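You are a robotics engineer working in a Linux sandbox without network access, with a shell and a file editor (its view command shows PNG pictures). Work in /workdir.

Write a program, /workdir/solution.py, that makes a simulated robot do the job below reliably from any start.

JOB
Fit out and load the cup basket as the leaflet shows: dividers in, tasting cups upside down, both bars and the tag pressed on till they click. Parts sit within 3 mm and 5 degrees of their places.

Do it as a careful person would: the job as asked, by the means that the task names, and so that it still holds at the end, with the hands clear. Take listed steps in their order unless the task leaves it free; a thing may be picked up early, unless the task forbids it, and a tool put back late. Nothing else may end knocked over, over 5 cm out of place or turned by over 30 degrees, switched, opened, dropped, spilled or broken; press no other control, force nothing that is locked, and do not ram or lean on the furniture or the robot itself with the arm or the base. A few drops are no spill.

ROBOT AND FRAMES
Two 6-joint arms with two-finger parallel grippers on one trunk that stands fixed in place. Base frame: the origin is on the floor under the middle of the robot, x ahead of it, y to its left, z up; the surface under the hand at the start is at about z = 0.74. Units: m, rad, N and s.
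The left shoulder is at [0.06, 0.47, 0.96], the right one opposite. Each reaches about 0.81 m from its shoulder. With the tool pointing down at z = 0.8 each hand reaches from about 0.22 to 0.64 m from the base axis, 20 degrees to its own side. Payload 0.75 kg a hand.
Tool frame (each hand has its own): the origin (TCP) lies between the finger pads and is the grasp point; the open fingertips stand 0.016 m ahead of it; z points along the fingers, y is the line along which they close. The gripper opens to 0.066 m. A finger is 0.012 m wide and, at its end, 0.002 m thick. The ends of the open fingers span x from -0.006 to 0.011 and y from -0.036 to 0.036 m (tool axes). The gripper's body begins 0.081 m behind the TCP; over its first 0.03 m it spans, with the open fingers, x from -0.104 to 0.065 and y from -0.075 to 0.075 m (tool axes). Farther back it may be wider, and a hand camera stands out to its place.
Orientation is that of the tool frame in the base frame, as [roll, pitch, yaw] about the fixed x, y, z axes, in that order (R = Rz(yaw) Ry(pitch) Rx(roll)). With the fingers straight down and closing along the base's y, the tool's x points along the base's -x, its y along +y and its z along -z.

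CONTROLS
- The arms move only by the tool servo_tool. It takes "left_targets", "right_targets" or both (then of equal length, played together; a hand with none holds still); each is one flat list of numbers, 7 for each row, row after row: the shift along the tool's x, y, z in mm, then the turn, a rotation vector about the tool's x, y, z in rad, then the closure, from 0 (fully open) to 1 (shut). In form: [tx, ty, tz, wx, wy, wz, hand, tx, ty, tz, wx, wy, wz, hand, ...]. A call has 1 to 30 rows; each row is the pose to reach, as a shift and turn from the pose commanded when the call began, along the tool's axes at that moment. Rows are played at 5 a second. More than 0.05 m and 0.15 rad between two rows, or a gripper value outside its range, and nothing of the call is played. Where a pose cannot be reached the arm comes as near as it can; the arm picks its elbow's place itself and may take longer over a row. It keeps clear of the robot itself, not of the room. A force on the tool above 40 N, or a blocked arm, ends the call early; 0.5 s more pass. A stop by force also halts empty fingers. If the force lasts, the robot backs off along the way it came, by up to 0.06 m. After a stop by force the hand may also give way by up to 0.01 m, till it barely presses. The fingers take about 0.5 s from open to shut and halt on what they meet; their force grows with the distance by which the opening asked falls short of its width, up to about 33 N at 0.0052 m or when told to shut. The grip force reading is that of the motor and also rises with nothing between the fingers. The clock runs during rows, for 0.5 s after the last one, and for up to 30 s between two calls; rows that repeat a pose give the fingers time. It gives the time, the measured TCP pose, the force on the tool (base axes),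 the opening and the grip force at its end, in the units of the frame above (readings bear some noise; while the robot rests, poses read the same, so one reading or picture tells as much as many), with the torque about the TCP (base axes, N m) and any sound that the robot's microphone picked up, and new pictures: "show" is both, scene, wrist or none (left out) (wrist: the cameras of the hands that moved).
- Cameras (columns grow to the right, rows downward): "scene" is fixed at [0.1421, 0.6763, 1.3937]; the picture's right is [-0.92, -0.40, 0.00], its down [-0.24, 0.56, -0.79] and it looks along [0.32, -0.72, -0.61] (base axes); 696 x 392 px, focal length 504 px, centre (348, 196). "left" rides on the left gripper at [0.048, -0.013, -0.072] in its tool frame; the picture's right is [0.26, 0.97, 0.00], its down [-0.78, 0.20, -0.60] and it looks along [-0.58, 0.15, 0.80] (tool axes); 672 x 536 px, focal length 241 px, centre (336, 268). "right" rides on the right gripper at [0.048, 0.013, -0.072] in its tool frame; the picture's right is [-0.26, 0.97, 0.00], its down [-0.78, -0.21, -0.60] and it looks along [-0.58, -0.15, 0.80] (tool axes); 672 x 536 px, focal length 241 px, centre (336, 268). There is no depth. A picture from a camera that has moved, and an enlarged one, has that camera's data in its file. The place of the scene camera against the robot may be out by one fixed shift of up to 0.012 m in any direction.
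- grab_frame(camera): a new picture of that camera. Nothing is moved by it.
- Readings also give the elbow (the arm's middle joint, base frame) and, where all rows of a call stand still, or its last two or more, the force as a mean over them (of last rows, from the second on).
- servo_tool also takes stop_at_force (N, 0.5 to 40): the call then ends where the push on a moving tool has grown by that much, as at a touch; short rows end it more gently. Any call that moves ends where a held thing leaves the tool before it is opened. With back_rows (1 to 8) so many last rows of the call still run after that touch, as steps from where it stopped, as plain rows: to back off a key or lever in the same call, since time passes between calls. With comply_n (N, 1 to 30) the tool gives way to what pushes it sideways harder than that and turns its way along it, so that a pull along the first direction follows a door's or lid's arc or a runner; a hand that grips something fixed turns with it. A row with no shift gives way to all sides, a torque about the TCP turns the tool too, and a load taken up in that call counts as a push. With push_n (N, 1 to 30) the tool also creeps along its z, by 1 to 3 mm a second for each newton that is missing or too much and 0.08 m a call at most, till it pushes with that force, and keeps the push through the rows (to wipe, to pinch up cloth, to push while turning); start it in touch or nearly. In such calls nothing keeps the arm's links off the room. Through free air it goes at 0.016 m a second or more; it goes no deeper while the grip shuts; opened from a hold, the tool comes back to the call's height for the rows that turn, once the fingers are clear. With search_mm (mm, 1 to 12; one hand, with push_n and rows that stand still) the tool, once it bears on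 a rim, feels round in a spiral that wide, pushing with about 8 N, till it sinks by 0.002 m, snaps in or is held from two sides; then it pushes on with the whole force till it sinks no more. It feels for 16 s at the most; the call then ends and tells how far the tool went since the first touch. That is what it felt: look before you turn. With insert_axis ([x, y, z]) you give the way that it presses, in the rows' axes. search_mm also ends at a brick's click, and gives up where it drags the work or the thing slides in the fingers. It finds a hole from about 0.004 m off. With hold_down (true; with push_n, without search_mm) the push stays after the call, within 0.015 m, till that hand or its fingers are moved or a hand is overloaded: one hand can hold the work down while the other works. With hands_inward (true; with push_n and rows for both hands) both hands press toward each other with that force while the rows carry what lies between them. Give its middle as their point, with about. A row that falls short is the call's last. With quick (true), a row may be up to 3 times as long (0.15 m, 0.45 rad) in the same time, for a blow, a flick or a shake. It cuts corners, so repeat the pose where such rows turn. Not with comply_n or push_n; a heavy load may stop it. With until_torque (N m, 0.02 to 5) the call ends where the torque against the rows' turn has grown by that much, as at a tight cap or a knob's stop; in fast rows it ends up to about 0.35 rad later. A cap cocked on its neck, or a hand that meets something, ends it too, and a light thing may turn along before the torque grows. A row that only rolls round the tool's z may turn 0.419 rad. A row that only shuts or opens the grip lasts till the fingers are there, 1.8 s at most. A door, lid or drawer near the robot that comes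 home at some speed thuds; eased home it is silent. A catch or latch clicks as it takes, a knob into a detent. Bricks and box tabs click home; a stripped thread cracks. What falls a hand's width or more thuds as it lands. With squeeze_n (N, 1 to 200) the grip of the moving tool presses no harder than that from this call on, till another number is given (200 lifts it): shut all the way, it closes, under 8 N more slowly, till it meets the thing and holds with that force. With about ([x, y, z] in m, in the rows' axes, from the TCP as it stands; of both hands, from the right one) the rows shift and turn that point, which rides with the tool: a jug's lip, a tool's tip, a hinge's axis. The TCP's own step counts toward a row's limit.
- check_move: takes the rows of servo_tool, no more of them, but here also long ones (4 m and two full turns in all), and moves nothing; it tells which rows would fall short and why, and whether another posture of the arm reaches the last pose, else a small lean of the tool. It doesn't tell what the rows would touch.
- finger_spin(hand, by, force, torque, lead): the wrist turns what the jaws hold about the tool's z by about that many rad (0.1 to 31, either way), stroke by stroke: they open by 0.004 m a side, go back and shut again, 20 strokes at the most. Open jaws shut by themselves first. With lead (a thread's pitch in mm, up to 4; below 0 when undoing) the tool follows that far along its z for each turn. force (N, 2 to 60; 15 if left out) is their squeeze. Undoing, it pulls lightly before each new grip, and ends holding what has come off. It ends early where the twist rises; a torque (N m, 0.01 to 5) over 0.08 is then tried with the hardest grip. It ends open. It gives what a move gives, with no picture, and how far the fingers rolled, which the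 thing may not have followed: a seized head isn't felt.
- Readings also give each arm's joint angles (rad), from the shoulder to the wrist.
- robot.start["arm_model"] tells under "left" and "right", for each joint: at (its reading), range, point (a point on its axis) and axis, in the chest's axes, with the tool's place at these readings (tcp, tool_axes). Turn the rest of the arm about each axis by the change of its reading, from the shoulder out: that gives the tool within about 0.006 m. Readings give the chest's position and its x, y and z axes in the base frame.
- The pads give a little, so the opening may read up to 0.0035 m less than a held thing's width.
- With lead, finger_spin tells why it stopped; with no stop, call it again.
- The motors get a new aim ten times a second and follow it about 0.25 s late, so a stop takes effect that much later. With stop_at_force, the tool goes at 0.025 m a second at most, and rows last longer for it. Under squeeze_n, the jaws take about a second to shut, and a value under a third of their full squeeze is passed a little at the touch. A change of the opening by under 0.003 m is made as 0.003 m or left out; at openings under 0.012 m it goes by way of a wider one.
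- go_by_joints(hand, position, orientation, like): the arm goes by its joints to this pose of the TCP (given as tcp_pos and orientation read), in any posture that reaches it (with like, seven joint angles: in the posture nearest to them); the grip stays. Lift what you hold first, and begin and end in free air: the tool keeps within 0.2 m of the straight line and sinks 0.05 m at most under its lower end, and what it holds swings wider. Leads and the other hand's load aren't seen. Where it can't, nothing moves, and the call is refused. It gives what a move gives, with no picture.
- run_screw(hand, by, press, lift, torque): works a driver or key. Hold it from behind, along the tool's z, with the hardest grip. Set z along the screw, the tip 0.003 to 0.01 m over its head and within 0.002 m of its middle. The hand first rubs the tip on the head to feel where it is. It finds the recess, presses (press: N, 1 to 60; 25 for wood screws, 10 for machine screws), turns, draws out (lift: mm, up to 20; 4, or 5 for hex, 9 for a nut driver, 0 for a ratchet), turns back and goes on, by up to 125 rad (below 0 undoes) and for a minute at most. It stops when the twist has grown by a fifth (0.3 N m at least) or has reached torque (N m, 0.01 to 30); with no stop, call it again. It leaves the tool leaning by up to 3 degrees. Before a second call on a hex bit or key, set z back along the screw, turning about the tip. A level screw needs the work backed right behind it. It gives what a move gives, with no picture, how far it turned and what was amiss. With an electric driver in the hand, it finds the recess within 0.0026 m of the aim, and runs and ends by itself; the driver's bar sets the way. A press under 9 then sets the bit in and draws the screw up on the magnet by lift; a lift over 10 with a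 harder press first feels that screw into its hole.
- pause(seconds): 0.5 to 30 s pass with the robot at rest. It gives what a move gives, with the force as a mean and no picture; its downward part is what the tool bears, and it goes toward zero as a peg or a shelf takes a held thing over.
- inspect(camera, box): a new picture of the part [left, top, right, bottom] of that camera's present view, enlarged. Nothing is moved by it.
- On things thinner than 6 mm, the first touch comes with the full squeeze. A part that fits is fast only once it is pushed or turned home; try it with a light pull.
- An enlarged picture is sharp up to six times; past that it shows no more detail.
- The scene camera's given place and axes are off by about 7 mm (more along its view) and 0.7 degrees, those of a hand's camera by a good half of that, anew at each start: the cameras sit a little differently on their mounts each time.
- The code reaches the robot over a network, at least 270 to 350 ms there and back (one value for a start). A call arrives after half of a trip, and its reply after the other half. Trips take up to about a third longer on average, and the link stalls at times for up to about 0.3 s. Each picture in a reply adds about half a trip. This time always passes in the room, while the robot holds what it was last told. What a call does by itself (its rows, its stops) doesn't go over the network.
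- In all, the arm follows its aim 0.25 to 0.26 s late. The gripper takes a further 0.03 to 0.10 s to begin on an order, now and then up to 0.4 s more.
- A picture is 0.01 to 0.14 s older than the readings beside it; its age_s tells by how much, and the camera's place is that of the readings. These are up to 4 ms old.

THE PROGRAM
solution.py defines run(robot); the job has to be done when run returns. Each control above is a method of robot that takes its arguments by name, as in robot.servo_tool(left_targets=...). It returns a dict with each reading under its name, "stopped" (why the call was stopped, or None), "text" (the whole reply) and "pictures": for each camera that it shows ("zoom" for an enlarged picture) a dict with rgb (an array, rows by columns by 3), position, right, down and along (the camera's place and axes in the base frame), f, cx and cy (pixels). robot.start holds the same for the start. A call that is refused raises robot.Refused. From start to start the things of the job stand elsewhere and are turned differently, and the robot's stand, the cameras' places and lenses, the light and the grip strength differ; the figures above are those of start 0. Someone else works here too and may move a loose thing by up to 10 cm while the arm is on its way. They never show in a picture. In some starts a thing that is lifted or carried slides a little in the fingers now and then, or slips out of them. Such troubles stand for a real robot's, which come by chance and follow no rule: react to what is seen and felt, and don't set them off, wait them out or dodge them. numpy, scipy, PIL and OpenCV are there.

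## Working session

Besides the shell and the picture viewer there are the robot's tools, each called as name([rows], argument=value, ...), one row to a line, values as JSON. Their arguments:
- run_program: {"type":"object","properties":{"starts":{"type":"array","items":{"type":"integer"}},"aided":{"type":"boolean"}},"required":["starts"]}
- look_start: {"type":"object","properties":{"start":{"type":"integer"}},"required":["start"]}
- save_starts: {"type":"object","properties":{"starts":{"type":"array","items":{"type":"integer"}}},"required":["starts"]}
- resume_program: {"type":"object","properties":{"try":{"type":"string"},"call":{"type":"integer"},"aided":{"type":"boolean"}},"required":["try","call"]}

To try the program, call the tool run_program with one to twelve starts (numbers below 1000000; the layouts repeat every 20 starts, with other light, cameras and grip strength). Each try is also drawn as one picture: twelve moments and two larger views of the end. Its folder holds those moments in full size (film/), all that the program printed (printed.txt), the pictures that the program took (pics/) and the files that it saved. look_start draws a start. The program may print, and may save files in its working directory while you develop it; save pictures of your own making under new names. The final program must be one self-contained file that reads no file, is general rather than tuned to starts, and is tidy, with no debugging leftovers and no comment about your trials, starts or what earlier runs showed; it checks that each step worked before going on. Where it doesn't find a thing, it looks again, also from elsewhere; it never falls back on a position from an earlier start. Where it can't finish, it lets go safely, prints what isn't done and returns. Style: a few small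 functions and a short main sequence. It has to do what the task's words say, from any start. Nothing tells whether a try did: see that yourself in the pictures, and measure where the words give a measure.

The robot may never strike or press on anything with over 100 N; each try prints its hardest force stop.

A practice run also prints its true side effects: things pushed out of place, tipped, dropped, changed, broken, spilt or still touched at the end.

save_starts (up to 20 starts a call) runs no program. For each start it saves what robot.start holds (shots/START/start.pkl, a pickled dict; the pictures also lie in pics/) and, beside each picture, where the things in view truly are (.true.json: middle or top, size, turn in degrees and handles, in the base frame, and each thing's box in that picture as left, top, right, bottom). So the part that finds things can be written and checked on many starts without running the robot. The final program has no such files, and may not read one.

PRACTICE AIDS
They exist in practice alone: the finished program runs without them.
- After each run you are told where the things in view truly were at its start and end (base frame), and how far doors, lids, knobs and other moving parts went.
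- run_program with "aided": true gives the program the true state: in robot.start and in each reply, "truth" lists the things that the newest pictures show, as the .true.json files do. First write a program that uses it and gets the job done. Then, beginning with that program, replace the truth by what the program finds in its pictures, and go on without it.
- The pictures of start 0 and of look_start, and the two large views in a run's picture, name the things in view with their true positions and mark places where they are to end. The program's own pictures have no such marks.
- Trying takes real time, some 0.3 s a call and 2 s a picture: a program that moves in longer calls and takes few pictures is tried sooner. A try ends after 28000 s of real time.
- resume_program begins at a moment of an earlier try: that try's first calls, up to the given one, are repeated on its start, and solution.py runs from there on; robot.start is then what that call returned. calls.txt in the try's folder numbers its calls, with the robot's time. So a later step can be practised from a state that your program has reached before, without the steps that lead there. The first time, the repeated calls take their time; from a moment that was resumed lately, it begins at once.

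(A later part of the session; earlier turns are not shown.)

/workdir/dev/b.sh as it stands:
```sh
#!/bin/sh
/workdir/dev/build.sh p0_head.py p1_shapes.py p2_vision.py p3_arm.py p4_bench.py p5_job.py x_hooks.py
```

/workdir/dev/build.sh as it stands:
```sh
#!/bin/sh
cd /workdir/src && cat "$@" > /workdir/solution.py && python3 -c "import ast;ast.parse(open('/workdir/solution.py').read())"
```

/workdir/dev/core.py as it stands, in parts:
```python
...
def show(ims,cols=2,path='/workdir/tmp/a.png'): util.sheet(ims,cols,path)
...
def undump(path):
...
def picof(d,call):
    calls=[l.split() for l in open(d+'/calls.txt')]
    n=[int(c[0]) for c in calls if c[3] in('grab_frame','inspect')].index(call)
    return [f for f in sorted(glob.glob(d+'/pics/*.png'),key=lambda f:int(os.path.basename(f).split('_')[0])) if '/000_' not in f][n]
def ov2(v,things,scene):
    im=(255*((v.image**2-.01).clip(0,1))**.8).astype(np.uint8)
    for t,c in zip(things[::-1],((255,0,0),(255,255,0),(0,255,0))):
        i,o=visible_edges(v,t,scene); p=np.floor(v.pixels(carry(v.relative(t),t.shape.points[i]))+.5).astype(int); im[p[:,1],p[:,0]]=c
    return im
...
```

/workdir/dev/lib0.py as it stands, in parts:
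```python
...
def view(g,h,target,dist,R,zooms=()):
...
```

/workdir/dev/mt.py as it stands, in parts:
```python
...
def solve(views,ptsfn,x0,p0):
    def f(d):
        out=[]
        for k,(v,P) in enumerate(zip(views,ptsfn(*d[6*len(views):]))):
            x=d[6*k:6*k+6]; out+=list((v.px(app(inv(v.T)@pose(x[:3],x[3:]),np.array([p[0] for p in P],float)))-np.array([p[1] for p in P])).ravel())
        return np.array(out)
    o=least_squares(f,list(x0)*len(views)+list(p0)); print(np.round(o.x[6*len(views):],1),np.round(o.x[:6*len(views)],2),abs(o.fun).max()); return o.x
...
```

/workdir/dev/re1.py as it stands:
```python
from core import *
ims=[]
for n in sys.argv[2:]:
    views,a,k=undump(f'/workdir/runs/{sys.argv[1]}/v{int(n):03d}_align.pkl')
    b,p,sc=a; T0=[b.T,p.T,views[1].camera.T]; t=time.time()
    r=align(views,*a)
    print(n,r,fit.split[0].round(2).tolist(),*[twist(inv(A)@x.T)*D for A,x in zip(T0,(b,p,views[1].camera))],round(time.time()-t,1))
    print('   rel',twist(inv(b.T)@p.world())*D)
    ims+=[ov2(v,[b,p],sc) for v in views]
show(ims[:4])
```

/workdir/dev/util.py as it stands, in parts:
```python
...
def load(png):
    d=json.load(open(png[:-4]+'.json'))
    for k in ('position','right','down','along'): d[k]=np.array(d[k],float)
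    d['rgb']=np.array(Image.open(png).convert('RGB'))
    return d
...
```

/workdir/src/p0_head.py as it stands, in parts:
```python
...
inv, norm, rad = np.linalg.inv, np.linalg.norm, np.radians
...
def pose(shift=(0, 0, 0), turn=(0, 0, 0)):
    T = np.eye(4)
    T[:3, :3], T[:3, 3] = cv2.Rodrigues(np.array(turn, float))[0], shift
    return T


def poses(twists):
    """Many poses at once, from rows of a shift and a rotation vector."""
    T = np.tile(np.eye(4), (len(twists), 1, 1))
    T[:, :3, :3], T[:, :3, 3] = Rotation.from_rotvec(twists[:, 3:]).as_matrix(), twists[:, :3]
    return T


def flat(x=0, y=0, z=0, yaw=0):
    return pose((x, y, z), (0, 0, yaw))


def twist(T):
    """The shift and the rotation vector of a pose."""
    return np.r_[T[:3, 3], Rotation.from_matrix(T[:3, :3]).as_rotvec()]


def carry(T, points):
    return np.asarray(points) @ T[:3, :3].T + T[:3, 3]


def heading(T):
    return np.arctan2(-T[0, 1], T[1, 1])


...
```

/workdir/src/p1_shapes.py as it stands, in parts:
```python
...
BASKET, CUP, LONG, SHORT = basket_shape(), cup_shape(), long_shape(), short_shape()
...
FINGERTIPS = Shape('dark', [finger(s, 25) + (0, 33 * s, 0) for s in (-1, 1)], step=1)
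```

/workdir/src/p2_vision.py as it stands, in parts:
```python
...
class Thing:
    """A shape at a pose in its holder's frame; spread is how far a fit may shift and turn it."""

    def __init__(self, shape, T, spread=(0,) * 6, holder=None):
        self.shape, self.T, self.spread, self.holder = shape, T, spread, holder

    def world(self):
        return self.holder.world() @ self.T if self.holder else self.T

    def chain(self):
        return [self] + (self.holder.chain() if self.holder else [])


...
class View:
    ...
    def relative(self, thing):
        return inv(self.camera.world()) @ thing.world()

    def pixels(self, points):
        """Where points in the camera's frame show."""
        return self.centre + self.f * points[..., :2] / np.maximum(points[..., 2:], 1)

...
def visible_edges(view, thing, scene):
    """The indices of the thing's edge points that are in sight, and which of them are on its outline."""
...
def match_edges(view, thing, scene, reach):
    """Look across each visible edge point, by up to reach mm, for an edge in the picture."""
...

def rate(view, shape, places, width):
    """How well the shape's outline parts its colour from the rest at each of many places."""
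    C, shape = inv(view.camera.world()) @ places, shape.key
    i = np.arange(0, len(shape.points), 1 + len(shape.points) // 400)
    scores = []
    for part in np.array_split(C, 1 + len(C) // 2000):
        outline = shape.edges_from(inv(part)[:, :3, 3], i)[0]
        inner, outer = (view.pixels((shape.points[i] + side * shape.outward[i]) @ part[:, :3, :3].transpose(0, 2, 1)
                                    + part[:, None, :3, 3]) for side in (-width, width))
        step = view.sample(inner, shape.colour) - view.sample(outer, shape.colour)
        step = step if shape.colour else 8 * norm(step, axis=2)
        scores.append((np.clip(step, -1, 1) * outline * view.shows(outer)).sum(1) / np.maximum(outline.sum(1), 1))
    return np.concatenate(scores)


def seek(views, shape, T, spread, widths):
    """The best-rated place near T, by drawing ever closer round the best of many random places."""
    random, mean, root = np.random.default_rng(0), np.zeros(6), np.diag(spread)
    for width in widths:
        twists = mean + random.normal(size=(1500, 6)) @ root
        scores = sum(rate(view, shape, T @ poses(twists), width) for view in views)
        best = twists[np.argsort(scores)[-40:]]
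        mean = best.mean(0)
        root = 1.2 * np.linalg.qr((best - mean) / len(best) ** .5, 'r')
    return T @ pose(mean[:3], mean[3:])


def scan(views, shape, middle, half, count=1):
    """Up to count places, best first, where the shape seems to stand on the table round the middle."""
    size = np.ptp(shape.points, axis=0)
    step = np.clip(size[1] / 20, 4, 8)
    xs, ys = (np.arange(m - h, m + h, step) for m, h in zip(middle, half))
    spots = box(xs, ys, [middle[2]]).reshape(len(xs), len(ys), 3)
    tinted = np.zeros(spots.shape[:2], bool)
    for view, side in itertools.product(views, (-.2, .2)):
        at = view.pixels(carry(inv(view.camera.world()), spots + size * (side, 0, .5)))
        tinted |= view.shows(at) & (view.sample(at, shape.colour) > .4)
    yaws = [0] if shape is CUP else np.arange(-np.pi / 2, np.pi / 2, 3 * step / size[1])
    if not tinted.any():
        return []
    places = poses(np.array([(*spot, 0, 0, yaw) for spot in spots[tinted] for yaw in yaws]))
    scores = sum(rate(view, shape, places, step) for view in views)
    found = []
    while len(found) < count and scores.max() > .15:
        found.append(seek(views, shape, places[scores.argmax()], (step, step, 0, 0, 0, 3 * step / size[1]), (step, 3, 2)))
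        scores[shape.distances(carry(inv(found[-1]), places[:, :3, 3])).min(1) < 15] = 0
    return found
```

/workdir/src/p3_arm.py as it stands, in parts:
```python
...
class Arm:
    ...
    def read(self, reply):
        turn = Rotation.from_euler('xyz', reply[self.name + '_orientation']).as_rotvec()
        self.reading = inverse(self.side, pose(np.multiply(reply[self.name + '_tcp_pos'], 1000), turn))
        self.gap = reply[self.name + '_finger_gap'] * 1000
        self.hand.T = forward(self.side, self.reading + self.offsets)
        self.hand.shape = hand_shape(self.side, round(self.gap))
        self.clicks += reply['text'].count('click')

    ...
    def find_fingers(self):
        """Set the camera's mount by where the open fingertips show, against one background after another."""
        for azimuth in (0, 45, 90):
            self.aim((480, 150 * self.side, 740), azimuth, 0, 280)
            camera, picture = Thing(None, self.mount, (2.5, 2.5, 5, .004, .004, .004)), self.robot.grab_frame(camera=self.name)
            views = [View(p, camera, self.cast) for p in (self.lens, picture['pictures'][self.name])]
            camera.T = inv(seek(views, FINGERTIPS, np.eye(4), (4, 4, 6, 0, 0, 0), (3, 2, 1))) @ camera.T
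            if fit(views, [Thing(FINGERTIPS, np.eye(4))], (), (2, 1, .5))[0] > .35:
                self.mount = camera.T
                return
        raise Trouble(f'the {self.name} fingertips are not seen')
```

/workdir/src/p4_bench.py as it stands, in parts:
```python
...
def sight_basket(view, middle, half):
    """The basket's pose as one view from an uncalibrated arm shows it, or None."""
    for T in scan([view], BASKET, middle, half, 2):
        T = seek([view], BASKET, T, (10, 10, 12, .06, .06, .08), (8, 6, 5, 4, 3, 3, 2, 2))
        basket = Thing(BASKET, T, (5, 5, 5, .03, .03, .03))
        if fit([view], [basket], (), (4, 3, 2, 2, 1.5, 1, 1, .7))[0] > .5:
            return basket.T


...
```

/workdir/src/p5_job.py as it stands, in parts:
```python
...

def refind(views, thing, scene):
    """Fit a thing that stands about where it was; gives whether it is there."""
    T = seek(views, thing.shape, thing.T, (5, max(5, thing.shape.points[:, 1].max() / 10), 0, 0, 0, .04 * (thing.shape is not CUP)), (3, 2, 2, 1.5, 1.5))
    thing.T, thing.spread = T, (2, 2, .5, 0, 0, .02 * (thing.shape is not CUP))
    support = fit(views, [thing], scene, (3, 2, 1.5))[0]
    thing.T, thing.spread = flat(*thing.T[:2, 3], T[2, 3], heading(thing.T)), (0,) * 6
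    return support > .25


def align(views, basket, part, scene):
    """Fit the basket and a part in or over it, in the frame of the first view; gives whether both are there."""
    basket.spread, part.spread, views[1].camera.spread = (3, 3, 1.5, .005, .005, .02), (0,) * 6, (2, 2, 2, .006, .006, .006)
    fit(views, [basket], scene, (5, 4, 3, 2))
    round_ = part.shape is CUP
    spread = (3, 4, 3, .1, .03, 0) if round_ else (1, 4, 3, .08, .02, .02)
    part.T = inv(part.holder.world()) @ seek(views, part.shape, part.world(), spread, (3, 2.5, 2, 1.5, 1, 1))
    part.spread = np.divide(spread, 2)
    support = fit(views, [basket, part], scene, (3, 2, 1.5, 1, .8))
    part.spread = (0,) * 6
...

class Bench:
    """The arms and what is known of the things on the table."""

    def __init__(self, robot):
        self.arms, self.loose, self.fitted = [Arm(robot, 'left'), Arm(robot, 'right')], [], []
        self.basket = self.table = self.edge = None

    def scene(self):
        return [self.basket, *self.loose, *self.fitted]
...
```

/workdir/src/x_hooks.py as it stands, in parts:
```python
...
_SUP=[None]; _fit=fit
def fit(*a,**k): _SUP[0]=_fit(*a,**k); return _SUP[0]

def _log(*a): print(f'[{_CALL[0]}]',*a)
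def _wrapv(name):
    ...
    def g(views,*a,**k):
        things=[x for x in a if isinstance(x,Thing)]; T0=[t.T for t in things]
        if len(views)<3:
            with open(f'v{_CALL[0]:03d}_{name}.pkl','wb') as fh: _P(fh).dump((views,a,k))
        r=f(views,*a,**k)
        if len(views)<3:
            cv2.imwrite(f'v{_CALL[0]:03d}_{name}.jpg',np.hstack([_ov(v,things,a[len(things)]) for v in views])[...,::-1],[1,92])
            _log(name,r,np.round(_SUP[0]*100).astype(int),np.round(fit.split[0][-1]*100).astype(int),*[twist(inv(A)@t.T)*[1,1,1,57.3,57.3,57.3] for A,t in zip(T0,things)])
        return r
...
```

```bash
cd /workdir; python - <<'E'
p='src/p2_vision.py'; s=open(p).read()
s=s.replace('''    """A shape at a pose in its holder's frame; spread is how far a fit may shift and turn it."""

    def __init__(self, shape, T, spread=(0,) * 6, holder=None):
        self.shape, self.T, self.spread, self.holder = shape, T, spread, holder

    def world(self):
        return self.holder.world() @ self.T if self.holder else self.T

    def chain(self):
        return [self] + (self.holder.chain() if self.holder else [])
''','''    """A shape at a pose in its holder's frame."""

    def __init__(self, shape, T, holder=None):
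        self.shape, self.T, self.holder = shape, T, holder

    def world(self):
        return self.holder.world() @ self.T if self.holder else self.T
''')
a=s.index("def fit("); b=s.index("def rate(")
s=s[:a]+'''def fit(views, spreads, scene=(), reaches=(4, 2.5, 1.5, 1)):
    """Move things and cameras, each by about its spread, till the things' edges lie on the pictures'.

    Gives for each thing the shares of its crosswise and its lengthwise edge points that ended on an edge.
    """
    things, starts = [thing for thing in spreads if thing.shape], [thing.T for thing in spreads]
    scale = np.ravel(list(spreads.values()))
    state, free = np.zeros(len(scale)), np.flatnonzero(scale)

    def errors(state):
        for thing, T, part in zip(spreads, starts, (state * scale).reshape(-1, 2, 3)):
            thing.T = T @ pose(*part)
        return np.concatenate([((view.pixels(carry(view.relative(thing), thing.shape.points[i])) - at) * across).sum(1)
                               / (.3 + .2 * reach * zoom) for view, thing, i, at, across, zoom, _ in sights])

    for reach in reaches:
        sights = [(view, thing, *match_edges(view, thing, scene, reach)) for view in views for thing in things]
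        trust = np.concatenate([sight[-1] * min(1, 150 / (1 + sight[-1].sum())) for sight in sights])
        for _ in range(3):
            error = errors(state)
            slopes = np.array([errors(state + 1e-4 * np.eye(len(state))[k]) - error for k in free]) / 1e-4
            weighted = slopes * trust / (1 + error ** 2)
            state[free] -= np.linalg.solve(weighted @ slopes.T + np.eye(len(free)), weighted @ error + state[free])
        good = (abs(errors(state)) < 1.2) & (trust > 0)
    group = np.concatenate([2 * things.index(thing) + (abs(thing.shape.along[i, 1]) > .9) for _, thing, i, *_ in sights])
    hits, counts = (np.bincount(group, weights, 2 * len(things)) for weights in (good, None))
    return (hits / np.maximum(counts, 8)).reshape(-1, 2)


'''+s[b:]
s=s.replace('''        scores = sum(rate(view, shape, T @ poses(twists), width) for view in views)
        best = twists[np.argsort(scores)[-40:]]''','''        scores = sum(rate(view, shape, T @ poses(twists), width) for view in views)
        best = twists[np.argsort(scores - .003 * norm(twists / np.add(spread, 1e-9), axis=1) ** 2)[-40:]]''')
s=s.replace('''def scan(''','''def locate(views, thing, spread, scene):
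    """Fit a thing from where it is thought to be, else from likely places ever farther off; gives how well."""
    start, world, fits = thing.T, thing.world(), []
    for width in (0, 1, 2, 3):
        if width:
            thing.T = start @ inv(world) @ seek(views, thing.shape, world, np.multiply(spread, width), (3, 2.5, 2, 1.5, 1))
        fits.append((fit(views, {thing: spread}, scene, (4, 3, 2, 1.5, 1)).min(), thing.T))
        if fits[-1][0] > .7:
            break
    support, thing.T = max(fits, key=lambda fitted: fitted[0])
    return support


def scan(''')
open(p,'w').write(s)

p='src/p3_arm.py'; s=open(p).read()
s=s.replace("Thing(None, self.mount, (2.5, 2.5, 5, .004, .004, .004)), self","Thing(None, self.mount), self")
s=s.replace("""            if fit(views, [Thing(FINGERTIPS, np.eye(4))], (), (2, 1, .5))[0] > .35:""",
"""            spreads = {Thing(FINGERTIPS, np.eye(4)): np.zeros(6), camera: (2.5, 2.5, 5, .004, .004, .004)}
            if fit(views, spreads, (), (2, 1, .5))[0, 0] > .38:""")
open(p,'w').write(s)
p='src/p4_bench.py'; s=open(p).read()
s=s.replace("""        basket = Thing(BASKET, T, (5, 5, 5, .03, .03, .03))
        if fit([view], [basket], (), (4, 3, 2, 2, 1.5, 1, 1, .7))[0] > .5:""","""        basket = Thing(BASKET, T)
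        if fit([view], {basket: (5, 5, 5, .03, .03, .03)}, (), (4, 3, 2, 2, 1.5, 1, 1, .7)).mean() > .5:""")
open(p,'w').write(s)
p='src/p5_job.py'; s=open(p).read()
a=s.index("def refind("); b=s.index("class Bench")
s=s[:a]+'''def refind(views, thing, scene):
    """Fit a thing that stands about where it was; gives whether it is there."""
    height = thing.T[2, 3]
    support = locate(views, thing, (3, 3, .5, 0, 0, .025 * (thing.shape is not CUP)), scene)
    thing.T = flat(*thing.T[:2, 3], height, heading(thing.T))
    return support > .25


def align(views, basket, part, scene):
    """Fit the basket and a part in or over it, in the frame of the first view; gives whether both are there."""
    spreads = {basket: (3, 3, 1.5, .005, .005, .02), views[1].camera: (2, 2, 2, .006, .006, .006)}
    fit(views, spreads, scene, (5, 4, 3, 2))
    spreads[part] = (2, 3, 3, .05, .02, 0) if part.shape is CUP else (1, 3, 3, .05, .02, .015)
    locate(views, part, spreads[part], scene)
    return fit(views, spreads, scene, (1.5, 1)).min() > .25


'''+s[b:]
open(p,'w').write(s)
p='src/x_hooks.py'; s=open(p).read()
s=s.replace("np.round(_SUP[0]*100).astype(int),np.round(fit.split[0][-1]*100).astype(int),","np.round(_SUP[0]*100).astype(int).ravel(),")
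s=s.replace("_log(name,r,","_log(name,r,_LOC[0],").replace("def _log(*a)","_LOC=[0]; _loc=locate\ndef locate(*a): r=_loc(*a); _LOC[0]=round(100*r); return r\ndef _log(*a)")
open(p,'w').write(s)
E
sed -i 's/fit.split\[0\].round(2).tolist()/np.round(SUP[-1]*100).astype(int).ravel(),len(SUP)/; s/t=time.time()$/t=time.time(); SUP.clear()/' dev/re1.py
cat >> dev/core.py <<'E'
SUP=[]; _fit=fit
def fit(*a,**k): SUP.append(_fit(*a,**k)); return SUP[-1]
E
cd dev; python re1.py 020_start12 46 55 65 78 88 98 107 117; cat > re2.py <<'E'
from core import *
ims=[]
for n in sys.argv[2:]:
    views,a,k=undump(f'/workdir/runs/{sys.argv[1]}/v{int(n):03d}_refind.pkl')
    p,sc=a; T0=p.T; t=time.time(); SUP.clear()
    r=refind(views,*a)
    print(n,r,[np.round(s*100).astype(int).ravel().tolist() for s in SUP],twist(inv(T0)@p.T)*D,round(time.time()-t,1))
    ims+=[ov2(v,[p],sc) for v in views]
show(ims[:4])
E
python re2.py 020_start12 40 68 91 120;  python re2.py 021_start12 40
```

```text
46 True [87 85 90 96] 3 [ 1.3   0.61 -0.04  0.    0.02  0.26] [ 0.   -1.12 -2.79  0.19  0.01 -0.07] [-0.4   0.37  0.21  0.2   0.17  0.04] 0.5
   rel [ -0.31   1.65  53.11  -0.41  -0.04 179.42]
55 True [87 87 85 99] 4 [ 0.34  0.35  1.41 -0.03 -0.12  0.3 ] [  1.53 -11.61   3.54 -10.47  -0.34   1.15] [ 0.07  2.44 -0.86 -0.02  0.08 -0.18] 0.9
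   rel [   3.61    7.77   76.38    1.93   14.68 -178.58]
65 True [83 86 82 90] 5 [-0.54  1.55  0.12  0.02  0.07  0.37] [ 1.78 -7.53 19.39 -9.46 -3.55  5.68] [-0.06  1.48 -0.01  0.1   0.19 -0.03] 1.5
   rel [  -1.78    7.53   23.39   -5.4    14.38 -173.66]
78 True [77 81 68 80] 6 [-0.2   0.85 -0.02  0.15 -0.    0.24] [ 0.2  -2.67 -9.08 -0.75 -0.63  0.06] [-1.33 -0.41  0.34 -0.08  0.19  0.09] 1.9
   rel [  4.82  31.39  69.3   -0.92  -2.25 -90.2 ]
88 True [59 68 43 34] 6 [-0.88 -2.53  0.02  0.15 -0.02  0.21] [-2.37 10.42 12.99  0.48  0.55 -0.15] [-0.97 -0.29 -1.45 -0.29  0.14  0.01] 2.0
   rel [ 10.42  38.37  16.99   0.81   0.05 -90.15]
98 True [65 74 76 88] 3 [-0.26 -2.23 -1.59 -0.07  0.19  0.1 ] [ 0.21 -0.34  1.35  0.26  0.64 -0.33] [ 1.67 -1.96  0.93 -0.03 -0.05 -0.27] 0.4
   rel [ -2.82 -34.67  57.87   0.25   0.2  -90.46]
107 True [46 70 67 96] 6 [ 0.28 -0.25 -0.32 -0.17  0.02  0.  ] [-1.54 -1.41  1.56 -1.07 -1.15 -0.19] [ 0.21 -1.76  1.64 -0.19 -0.08 -0.14] 1.9
   rel [ -0.33 -30.08  77.96   0.07   0.53 -90.19]
117 True [56 65 38 44] 6 [ 1.45  2.71 -0.14 -0.03  0.09  0.11] [ 0.89 -6.73 19.41  2.   13.25  2.52] [ 1.81 -1.09  0.05 -0.06  0.02 -0.13] 1.9
   rel [ -6.73 -36.89  23.41  11.9    8.78 -87.05]
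40 True [[79, 89]] [ 0.93 -0.43  0.    0.    0.   -0.04] 0.0
68 True [[85, 96]] [ 0.87 -0.81  0.    0.    0.   -0.08] 0.0
91 True [[4, 59], [75, 97]] [ 3.03  2.55  0.    0.    0.   -0.38] 0.3
120 True [[89, 77]] [-0.1  -1.97  0.    0.    0.    0.  ] 0.0
40 True [[47, 91], [55, 91], [55, 90], [54, 90]] [0.06 1.09 0.   0.   0.   0.07] 0.9
```

```bash
cd /workdir; dev/b.sh
```

```text
(no output)
```

run_program(starts=[12])

```text
start 12: the program ran to its end; ended at 394 s after 154 calls; force stops 0; side effects: none; picture: runs/022_start12/film.png
truly, at the start (base frame, m): 
truly, at the end (base frame, m): 
0.1]
[53] align True 90 [84 85 90 97] [ 0.3 -0.6  0.5  0.  -0.  -0. ] [-0.  -0.1 -0.1 -0.  -0.   0.2]
   entered [-0.5 -0.6 29.8 -0.3  0.  -0. ]
[58] align True 71 [84 87 69 97] [-0.3 -0.   0.3  0.1  0.1  0. ] [-0.5  0.6  0.8 -0.1 -0.1  0.1]
   placed long divider [ 0.5 -0.6  0.8] [-0.1 -0.1  0.1]
[61] refind True 86 [86 96] [ 0.5 -0.5  0.   0.   0.  -0.2]
[63] take short divider [375.8  26. ] left tilt 16 g -20 w 4 gap 3.0
[67] align True 77 [82 82 79 81] [-0.8  0.3 -0.4  0.1  0.1 -0.1] [ 0.3 -2.  -2.9 -0.5 -0.7  0. ]
[75] align True 78 [82 84 78 86] [ 0.1 -0.8  0.3  0.   0.1 -0.1] [-0.1 -0.  -0.1 -0.  -0.1  0.1]
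   entered [-0.6 -1.2 33.7 -0.2 -0.   0. ]
[80] align True 81 [79 84 82 92] [ 0.  -0.   0.3  0.1  0.   0.1] [ 0.6  0.2  0.4 -0.  -0.7  0.1]
   placed short divider [ 0.2 -0.6  0.4] [-0.  -0.7  0.1]
[83] refind True 61 [57 99] [-0.3  0.   0.   0.   0.  -0.4]
[87] take short divider [307.4  23.8] right tilt 22 g -22 w 4 gap 3.0
[91] align True 82 [79 85 80 91] [ 0.4 -0.6  0.  -0.1  0.1 -0.1] [ 0.1  0.7  1.1 -0.   0.6 -0.3]
[99] align True 68 [78 87 80 67] [-0.   0.3  0.2 -0.   0.1  0. ] [ 0.1  0.  -0.1  0.   0.  -0.1]
   entered [-0.2 -0.9 33.3 -0.   0.1  0.1]
[104] align True 73 [73 85 72 84] [ 0.2  0.5 -0.1  0.   0.   0.1] [ 0.2 -0.4  0.3 -0.   0.5 -0. ]
   placed short divider [-0.4 -0.2  0.3] [-0.   0.5 -0. ]
[107] refind True 77 [91 77] [-0.4 -1.   0.   0.   0.  -0. ]
[109] take cup [ 545.7 -168.4] right tilt 10 g 1 w 50 gap 48.8
[113] align True 70 [75 79 73 78] [-1.2 -0.6 -0.2 -0.1  0.3 -0.1] [-0.1  0.4 -0.4  0.2  0.4 -0. ]
[121] align True 70 [72 82 70 79] [ 1.2  0.2 -0.2 -0.1  0.1 -0.2] [-0.1  0.   0.  -0.1  0.1  0. ]
   entered [-0.8 -2.3 33.8 -0.7  0.3  0. ]
[126] align True 47 [73 83 48 61] [-0.   0.1  0.2 -0.1  0.   0.1] [ 3.3  4.8  4.2  5.5 -2.7  0. ]
   placed cup [5.2 2.5 4.2] [ 5.5 -2.7  0. ]
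[129] refind True 73 [89 73] [-1.1 -0.   0.   0.   0.   0. ]
[131] take cup [ 468.8 -174.1] right tilt 16 g -0 w 50 gap 48.1
[135] align True 71 [76 82 70 72] [0.1 0.1 0.3 0.2 0.2 0.1] [ 0.2  2.1  0.2  0.2 -0.2 -0. ]
[143] align True 74 [75 81 74 81] [-0.1 -0.6  0.3  0.   0.1 -0. ] [-0.1 -0.3 -0.  -0.8  0.4  0. ]
   entered [ 0.3  0.3 32.9 -0.8  0.4 -0.1]
[148] align True 54 [75 85 54 67] [ 0.8  0.7  0.4  0.1 -0.1 -0.1] [0.7 4.5 4.4 5.8 0.2 0.1]
   placed cup [2.8 3.5 4.4] [5.8 0.2 0.1]
[151] refind True 81 [86 81] [0.1 0.5 0.  0.  0.  0. ]
[154] take cup [ 350.6 -160.4] right tilt 22 g -2 w 50 gap 0.0
Not done: the cup is not gripped
cpu 113
```

```bash
cd /workdir/runs/022_start12; python -c "
import cv2,numpy as np
a=[cv2.imread(f'v{n:03d}_align.jpg') for n in (143,148)]
cv2.imwrite('/workdir/tmp/a.png',np.vstack(a))"; tail -22 log.txt | cut -c1-170; ls film
```

```text
123 servo_tool right [] rows 5 tcp [480.6 -50.  815.6] F [0.0, 0.9, -0.4] gap 0.0588 0.1 stopped None 
124 servo_tool right [] rows 9 tcp [481.  -49.3 885.4] F [2.3, 2.3, -1.3] gap 0.0588 0.1 stopped None 
127 servo_tool left [] rows 18 tcp [ 310.4  388.2 1033.3] F [-0.9, 0.6, 0.1] gap 0.0129 0.0 stopped None 
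128 servo_tool right [] rows 11 tcp [ 471.2 -175.6  883.8] F [0.1, -0.6, -1.8] gap 0.0659 0.1 stopped None 
130 servo_tool right [] rows 10 tcp [ 470.4 -173.1  807. ] F [0.1, 0.0, -0.5] gap 0.0659 0.0 stopped None 
131 servo_tool right [('squeeze_n', 18)] rows 5 tcp [ 470.9 -173.6  807.4] F [-0.5, -0.1, -0.5] gap 0.0481 16.3 stopped None 
132 servo_tool right [] rows 16 tcp [549.5 -52.5 864.4] F [3.8, 3.3, 0.4] gap 0.0481 16.5 stopped None 
133 servo_tool left [] rows 15 tcp [ 432.5  183.1 1026.3] F [-0.4, -0.1, -0.2] gap 0.0129 0.0 stopped None 
136 servo_tool right [] rows 4 tcp [550.5 -53.9 857. ] F [4.9, 2.5, -0.4] gap 0.0481 15.8 stopped None 
137 servo_tool right [] rows 4 tcp [550.3 -53.2 857. ] F [4.7, 4.2, -1.2] gap 0.0481 16.4 stopped None 
138 servo_tool right [] rows 4 tcp [549.6 -51.5 858.5] F [1.5, 1.4, -1.1] gap 0.0481 15.9 stopped None 
139 servo_tool right [] rows 4 tcp [550.4 -51.1 863.1] F [-0.3, -1.2, 0.3] gap 0.0481 16.1 stopped None 
140 servo_tool right [] rows 4 tcp [549.  -53.  859.2] F [-2.2, -1.3, -1.2] gap 0.0481 16.2 stopped None 
141 servo_tool right [] rows 6 tcp [550.8 -52.7 845.6] F [4.9, 5.2, -1.4] gap 0.0481 16.0 stopped None 
144 servo_tool right [] rows 10 tcp [550.2 -53.3 816.8] F [-2.2, -2.2, -0.3] gap 0.0481 16.5 stopped None 
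145 servo_tool right [] rows 5 tcp [550.7 -53.5 815.4] F [0.9, 0.0, 0.8] gap 0.0581 0.0 stopped None 
146 servo_tool right [] rows 9 tcp [551.7 -53.4 882.7] F [2.9, 1.8, -0.1] gap 0.0581 0.0 stopped None 
149 servo_tool left [] rows 18 tcp [ 310.4  391.1 1031. ] F [-2.0, 1.4, -0.8] gap 0.0129 0.1 stopped None 
150 servo_tool right [] rows 15 tcp [ 349.3 -160.3  885.6] F [-1.8, 0.6, -0.6] gap 0.0659 0.1 stopped None 
152 servo_tool right [] rows 10 tcp [ 353.3 -160.7  808.2] F [-0.1, -0.4, 0.2] gap 0.0659 0.1 stopped None 
153 servo_tool right [] rows 4 tcp [ 352.4 -158.3  809.2] F [-0.5, -0.7, -0.3] gap 0.0659 0.1 stopped None 
154 servo_tool right [('squeeze_n', 18)] rows 5 tcp [ 353.3 -159.1  809.2] F [1.2, 0.0, -0.4] gap 0.0 0.1 stopped None 
00_0s.png
01_28s.png
02_48s.png
03_66s.png
04_86s.png
05_136s.png
06_172s.png
07_207s.png
08_249s.png
09_293s.png
10_346s.png
11_394s.png
```

View /workdir/tmp/a.png

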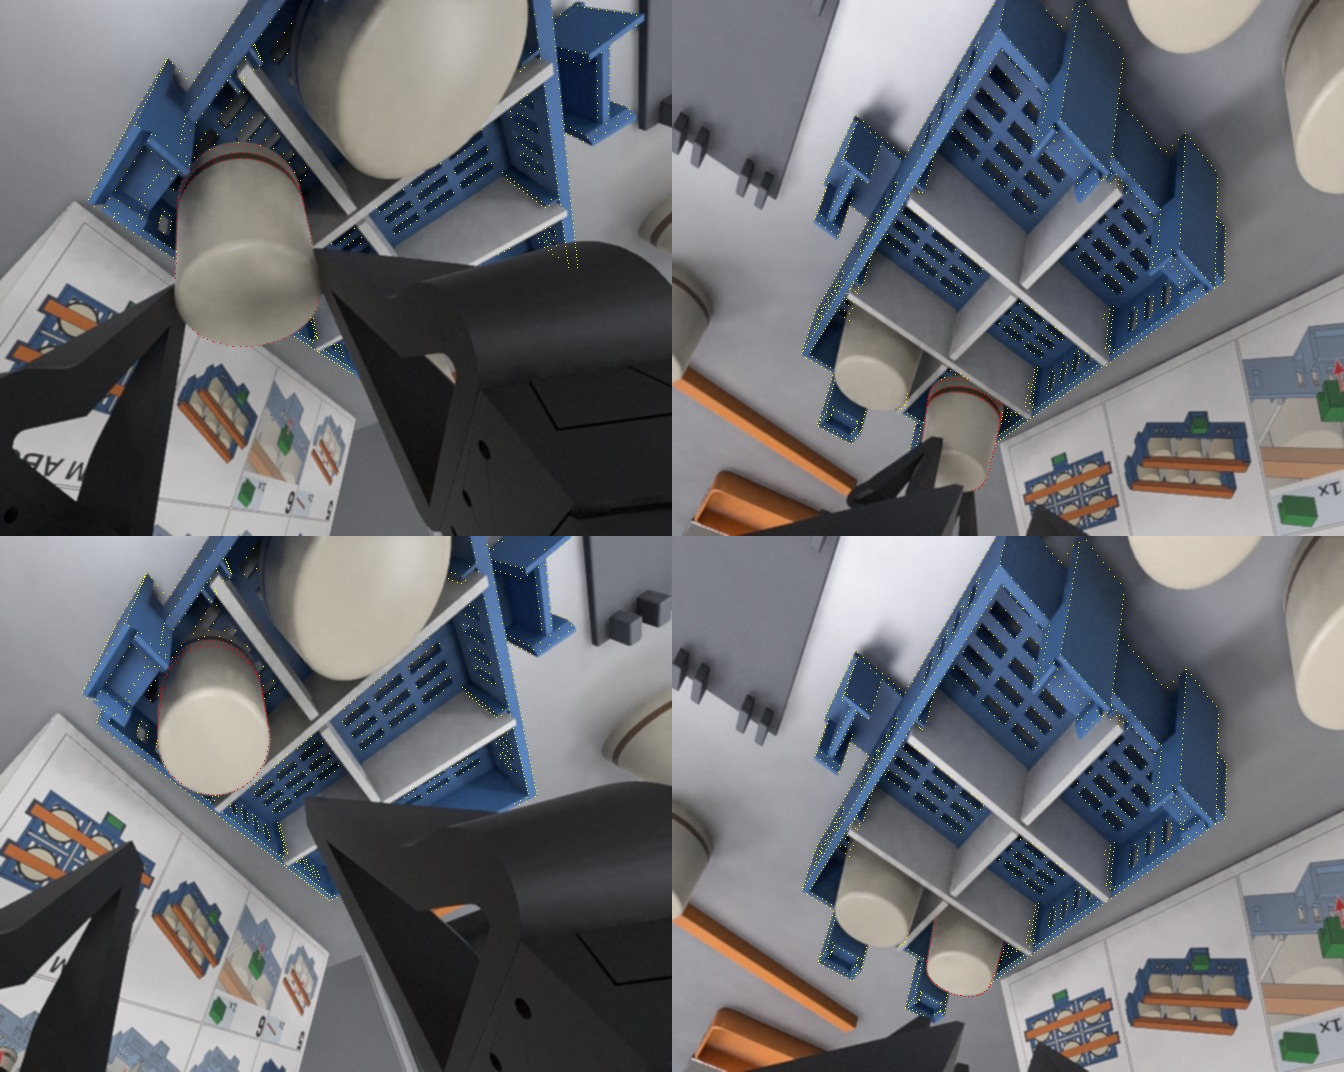

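View /workdir/runs/022_start12/film.png

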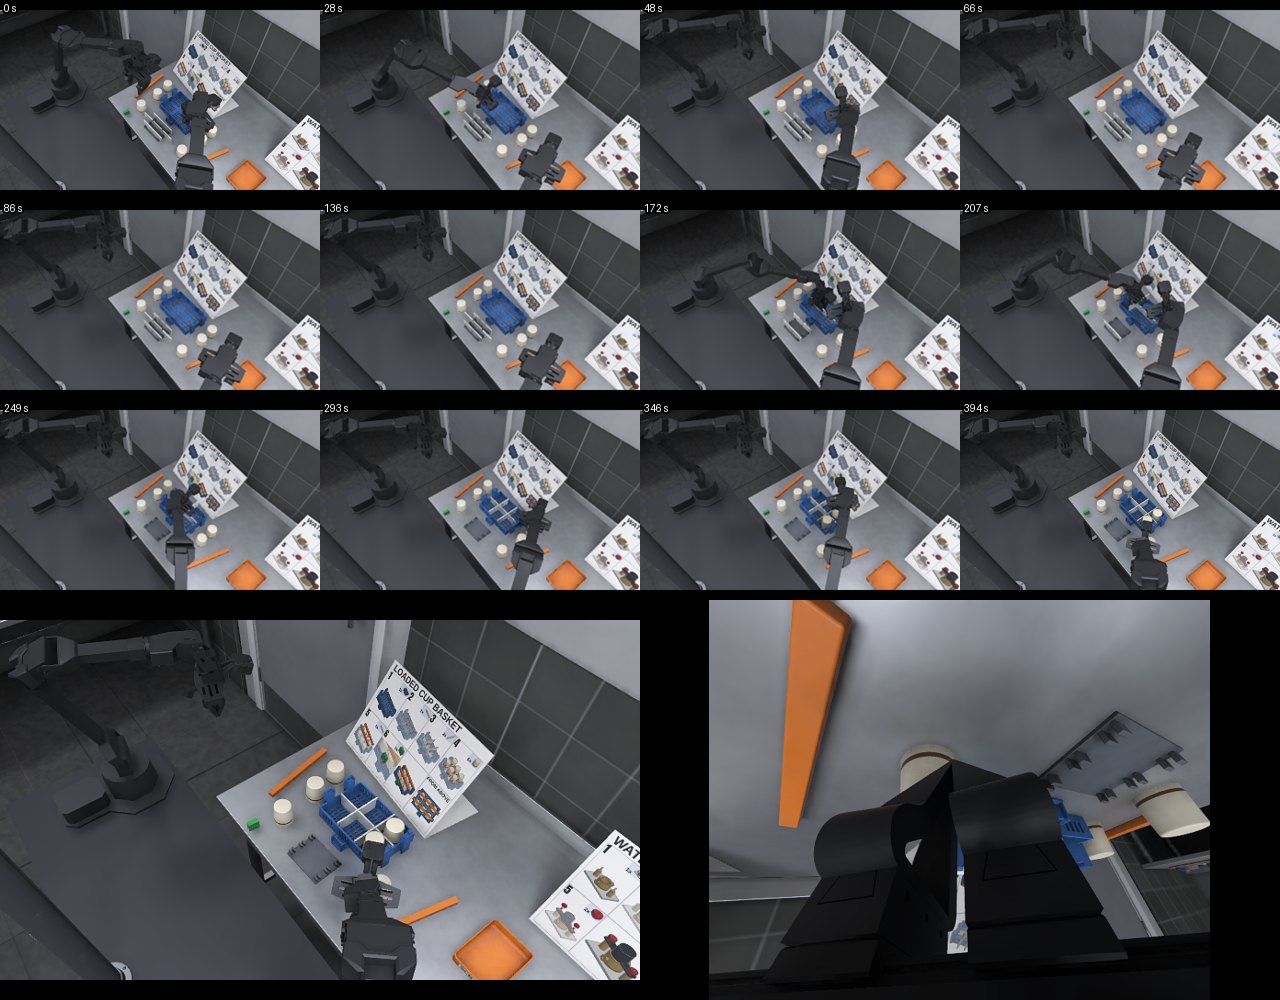

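```bash
cd /workdir/dev; cat > t2.py <<'E'
from core import *
d='/workdir/runs/022_start12'
views,a,k=undump(d+'/v148_align.pkl'); b,p,sc=a
ims=[]
raw=load(picof(d,views[0].src))['rgb']
ims.append(cv2.resize((255*(raw[70:290,120:320]/255.)**.6).astype(np.uint8),None,fx=2.6,fy=2.6,interpolation=cv2.INTER_CUBIC))
T0=p.T.copy()
spreads={b:(3,3,1.5,.005,.005,.02),views[1].camera:(2,2,2,.006,.006,.006)}
fit(views,spreads,sc,(5,4,3,2))
print(locate(views,p,(3,3,0,0,0,0),sc),(p.T-T0)[:3,3])
ims.append(cv2.resize(ov2(views[0],[p],sc)[70:290,120:320],None,fx=2.6,fy=2.6,interpolation=cv2.INTER_NEAREST))
show(ims)
R=pickle.load(open(d+'/rec.pkl','rb'))
for c,side,cmd,q,F,M,last in R:
    if c in(122,123,141,144,145,152,153,154,54,76,100): print(c,(cmd-q)*1000,F,M,(last[0]-q)*1000)
E
python t2.py
```

```text
0.275 [1.26 1.56 0.  ]
54 [ -0.07 -26.47  -2.65  -0.55  -7.31   4.44] [0.2, -0.5, 2.2] [-0.13, -0.03, 0.0] [  0.84 -11.07   6.35  -4.55 -10.31   9.44]
76 [  0.13 -20.01  -9.96   1.39  -4.37   3.36] [0.3, -0.2, 0.7] [0.06, -0.01, 0.07] [-1.46 -5.01 -0.96  5.39 -7.37 -1.64]
100 [  0.33 -20.94 -14.72   0.17  -0.49  -2.81] [-3.7, -4.4, -0.7] [0.03, -0.07, 0.03] [-1.71 -5.7  -5.72 -3.83 -3.49  2.19]
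122 [  1.25 -17.46  -8.41   0.15  -5.21  -1.91] [0.0, 0.0, 0.7] [0.04, -0.02, -0.01] [ 2.77 -2.53  0.59  0.41 -8.21 -4.17]
123 [  1.15 -18.36  -7.42   4.92  -6.19  -3.25] [0.0, 0.9, -0.4] [-0.02, 0.0, -0.01] [  1.15 -18.36  -7.42   4.92  -6.19  -3.25]
141 [ -0.1  -30.61  -6.5    3.03  -0.82  -2.05] [4.9, 5.2, -1.4] [-0.05, 0.04, 0.02] [  0.83 -15.16   2.5    1.96  -3.82  -4.95]
144 [  0.74 -18.33  -8.11  -0.7   -7.34  -1.03] [-2.2, -2.2, -0.3] [0.0, 0.07, -0.06] [  4.01 -11.71   0.89   2.85 -10.34  -6.03]
145 [  0.28 -15.88 -18.28   2.82   5.07  -2.1 ] [0.9, 0.0, 0.8] [0.03, -0.01, 0.02] [  0.28 -15.88 -18.28   2.82   5.07  -2.1 ]
152 [  5.03 -17.02  -6.62  -1.45  -7.05   2.06] [-0.1, -0.4, 0.2] [-0.07, -0.01, -0.02] [  1.27  -5.43   2.38  -5.45 -10.05   7.06]
153 [  2.08 -15.53  -6.25 -15.86  -2.26  16.01] [-0.5, -0.7, -0.3] [0.01, -0.02, -0.03] [  7.08 -27.13   2.75 -15.86  -5.26  16.01]
154 [  2.27 -15.52  -6.92   3.15  -1.46   1.79] [1.2, 0.0, -0.4] [-0.06, 0.01, 0.01] [  2.27 -15.52  -6.92   3.15  -1.46   1.79]
```

View /workdir/tmp/a.png

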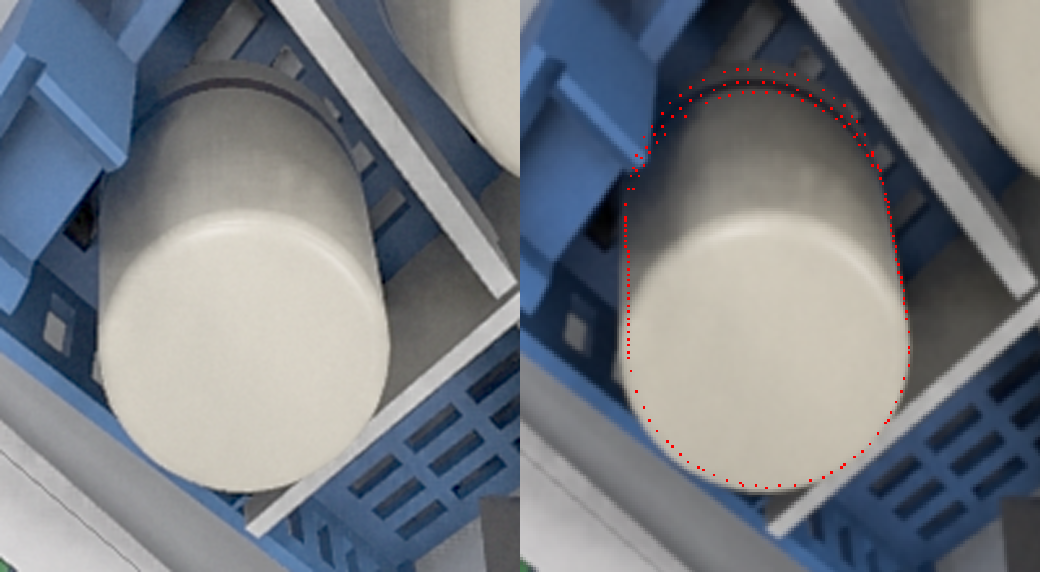

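```bash
cd /workdir/dev; cat > t2.py <<'E'
from core import *
d='/workdir/runs/022_start12'
ims=[]
for n in (126,148):
    views,a,k=undump(d+f'/v{n}_align.pkl'); b,p,sc=a
    T0=p.T.copy()
    spreads={b:(3,3,1.5,.005,.005,.02),views[1].camera:(2,2,2,.006,.006,.006)}
    fit(views,spreads,sc,(5,4,3,2,1,1))
    for col in ('cream',None):
      CUP.colour=col
      for sp in ((3,3,3,0,0,0),(3,3,3,.05,.05,0)):
        p.T=T0
        print(n,col,locate(views,p,sp,sc).round(2),(p.T-T0)[:3,3],np.degrees(p.T[:2,2]), 'top',carry(p.T,(0,0,60))-carry(T0,(0,0,60)))
      if col is None and n==148:
        ims.append(cv2.resize(ov2(views[0],[p],sc)[70:290,120:320],None,fx=2.6,fy=2.6,interpolation=cv2.INTER_NEAREST))
        ims.append(cv2.resize(ov2(views[1],[p],sc)[300:520,140:340],None,fx=2.6,fy=2.6,interpolation=cv2.INTER_NEAREST))
show(ims)
E
python t2.py
```

```text
126 cream 0.4 [1.15 0.09 3.42] [0. 0.] top [1.15 0.09 3.42]
126 cream 0.48 [4.83 1.36 3.92] [-4.46 -1.79] top [ 0.17 -0.52  3.71]
126 None 0.6 [1.17 0.06 3.42] [-0. -0.] top [1.17 0.06 3.42]
126 None 0.62 [2.09 1.14 3.69] [-1.33 -1.52] top [ 0.7  -0.45  3.65]
148 cream 0.5 [ 0.87 -0.21  3.54] [0. 0.] top [ 0.87 -0.21  3.54]
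148 cream 0.54 [2.82 3.54 4.34] [-2.72 -5.05] top [-0.03 -1.74  4.04]
148 None 0.72 [ 0.87 -0.24  3.54] [0. 0.] top [ 0.87 -0.24  3.54]
148 None 0.65 [ 0.94 -0.25  3.56] [-0.25  0.01] top [ 0.68 -0.24  3.56]
```

View /workdir/tmp/a.png

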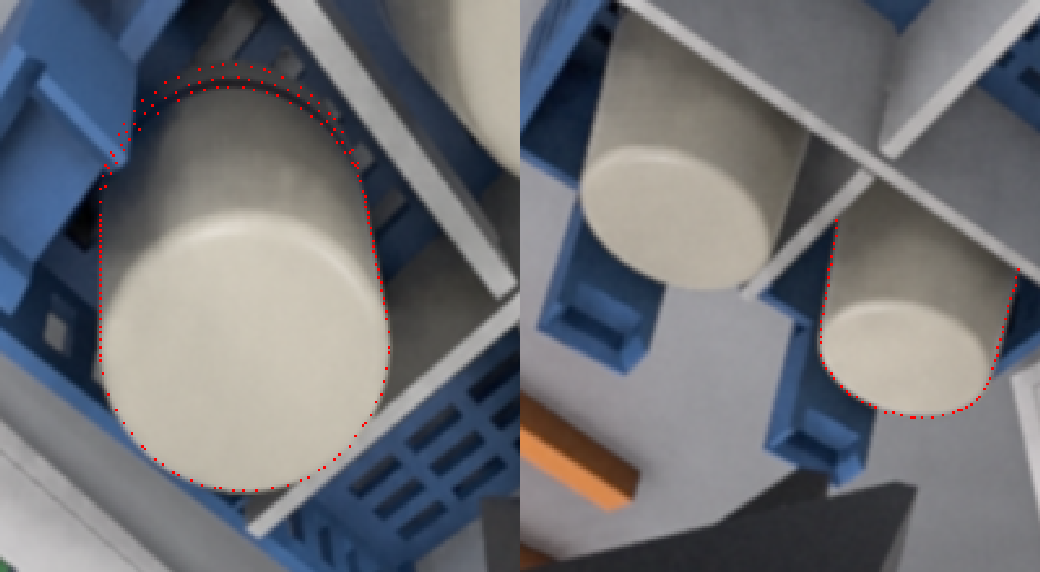

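```bash
cd /workdir/dev; cat > t3.py <<'E'
from core import *
import copy
d='/workdir/runs/022_start12'
def sub(sh,m):
    s=copy.copy(sh)
    for a in('points','along','outward','sharp'): setattr(s,a,getattr(sh,a)[m])
    s.faces=sh.faces[:,m]; return s
P=BASKET.points
holes=(abs(P[:,2]-4)<.01)&(abs(P[:,0])<66)&(abs(P[:,1])<100)
groups={'holes':holes,'bottom':P[:,2]<.01,'rim':abs(P[:,2]-40)<.01,'posttop':P[:,2]>74,'sock':abs(P[:,2]-67)<.01,'floorwall':(abs(P[:,2]-4)<.01)&~holes}
for f in sorted(glob.glob(d+'/v*align.pkl'))[:8]:
    views,a,k=undump(f); b,p,sc=a
    align(views,*a)
    out=[]
    for g,m in groups.items():
        t=Thing(sub(BASKET,m),np.eye(4),b); s=fit(views,{t:(0,0,3,0,0,0)},sc,(4,3,2,1))
        out.append(f'{g} {t.T[2,3]:.1f} ({s.mean():.2f})')
    print(f[-14:],*out)
views,a,k=undump(d+'/v126_align.pkl')
im=load(picof(d,views[0].src))['rgb']
show([(255*(im/255.)**.6).astype(np.uint8)],1)
E
python t3.py
```

```text
v046_align.pkl holes 0.1 (0.97) bottom -0.5 (0.97) rim -0.2 (0.87) posttop -0.1 (0.58) sock -2.1 (0.38) floorwall 0.0 (0.00)
v053_align.pkl holes 0.1 (0.96) bottom -0.5 (0.97) rim -0.2 (0.88) posttop 0.1 (0.53) sock -1.9 (0.38) floorwall 0.0 (0.00)
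v058_align.pkl holes 0.1 (0.97) bottom -0.6 (0.94) rim -0.2 (0.87) posttop 0.0 (0.53) sock -1.8 (0.38) floorwall 0.0 (0.00)
v067_align.pkl holes 0.1 (0.98) bottom -0.3 (0.97) rim -0.2 (0.82) posttop -0.2 (0.57) sock -1.7 (0.12) floorwall 0.0 (0.00)
v075_align.pkl holes 0.1 (0.97) bottom -0.2 (0.97) rim -0.3 (0.83) posttop -0.2 (0.62) sock -1.2 (0.14) floorwall 0.0 (0.00)
v080_align.pkl holes 0.1 (0.97) bottom -0.3 (0.98) rim -0.3 (0.79) posttop -0.1 (0.54) sock -2.2 (0.36) floorwall 0.0 (0.00)
v091_align.pkl holes 0.1 (0.97) bottom -0.4 (0.98) rim -0.2 (0.83) posttop -0.1 (0.44) sock -2.2 (0.33) floorwall 0.0 (0.00)
v099_align.pkl holes 0.1 (0.97) bottom -0.4 (0.95) rim -0.1 (0.85) posttop -0.1 (0.52) sock -1.2 (0.21) floorwall 0.0 (0.00)
```

View /workdir/tmp/a.png

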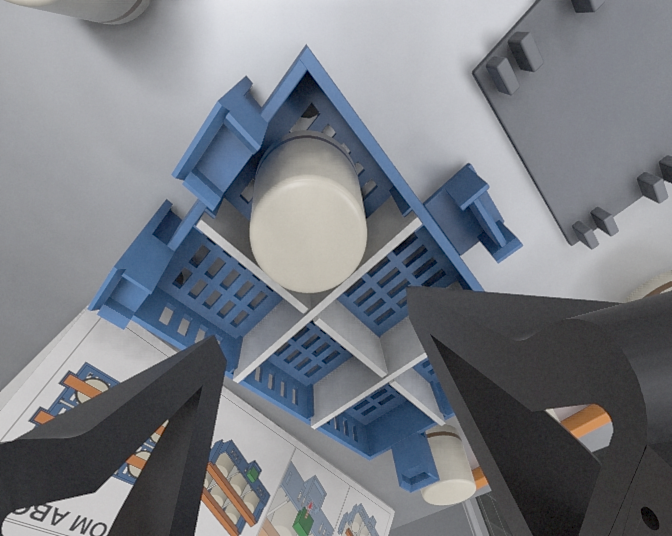

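```bash
cd /workdir/dev; cat > t3.py <<'E'
from core import *
d='/workdir/runs/022_start12'
for n in (46,67,91,113,135,148):
    views,a,k=undump(d+f'/v{n:03d}_align.pkl'); b,p,sc=a
    align(views,*a)
    for t in sc:
        if t.shape is CUP and t.holder is None:
            cnt=[len(visible_edges(v,t,sc)[0]) for v in views]
            if sum(cnt)>70:
                s=locate(views,t,(3,3,3,0,0,0),sc)
                print(n,cnt,round(s,2),(inv(b.T)@t.T)[:3,3])
for n in (107,129,151):
    views,a,k=undump(d+f'/v{n:03d}_refind.pkl'); t,sc=a
    s=locate(views,t,(3,3,3,0,0,0),sc); print(n,s,t.T[:3,3],sc[0].T[2,3])
E
python t3.py
```

```text
46 [0, 85] 0.5 [-161.67  163.3    -0.19]
46 [108, 0] 0.39 [-164.42 -184.78    6.87]
46 [0, 75] 0.83 [-40.49 174.01   0.52]
46 [6, 70] 0.75 [  34.   -187.2    -1.49]
67 [0, 84] 0.12 [-161.45  163.07   -0.11]
67 [93, 49] 0.74 [-39.87 175.49  -0.88]
67 [56, 67] 0.62 [  33.55 -187.54   -0.73]
67 [102, 0] 0.22 [ 49.97 197.13   3.03]
91 [101, 0] 0.7 [ -42.11 -192.82   -0.96]
91 [0, 82] 0.74 [-161.74 -178.4    -0.2 ]
91 [109, 0] 0.25 [  35.34 -190.56   -2.68]
91 [58, 65] 0.71 [ 45.14 189.8   -0.77]
113 [47, 79] 0.56 [ -42.23 -192.37   -0.55]
113 [0, 84] 0.64 [-161.71 -178.68   -0.62]
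113 [43, 67] 0.85 [ 45.27 189.83  -0.68]
135 [0, 79] 0.64 [-161.83 -179.09   -0.84]
148 [72, 0] 0.62 [-162.68  166.53   -2.7 ]
148 [0, 77] 0.73 [-161.85 -179.3    -0.86]
107 0.7727272727272727 [ 545.75 -168.44  743.67] 743.8608060963016
129 0.7272727272727273 [ 468.83 -174.13  743.36] 743.8608060963016
151 0.813953488372093 [ 350.68 -160.4   742.81] 743.8608060963016
```

```bash
cd /workdir/dev; cat > t3.py <<'E'
from core import *
d='/workdir/runs/022_start12'
ims=[]
for n,k in ((53,0),(104,0)):
    views,a,_=undump(d+f'/v{n:03d}_align.pkl')
    im=load(picof(d,views[k].src))['rgb']
    ims.append(cv2.resize((255*(im[0:300,150:550]/255.)**.55).astype(np.uint8),None,fx=1.7,fy=1.7,interpolation=cv2.INTER_CUBIC))
show(ims)
E
python t3.py; ls /workdir/tmp | head -50
```

```text
a.png
b.png
bfit.pkl
bfit2.pkl
bposes.pkl
lay.pkl
lay0.pkl
lay1.pkl
o0
o1
obs.pkl
rows.pkl
scenes0.png
scenes10.png
```

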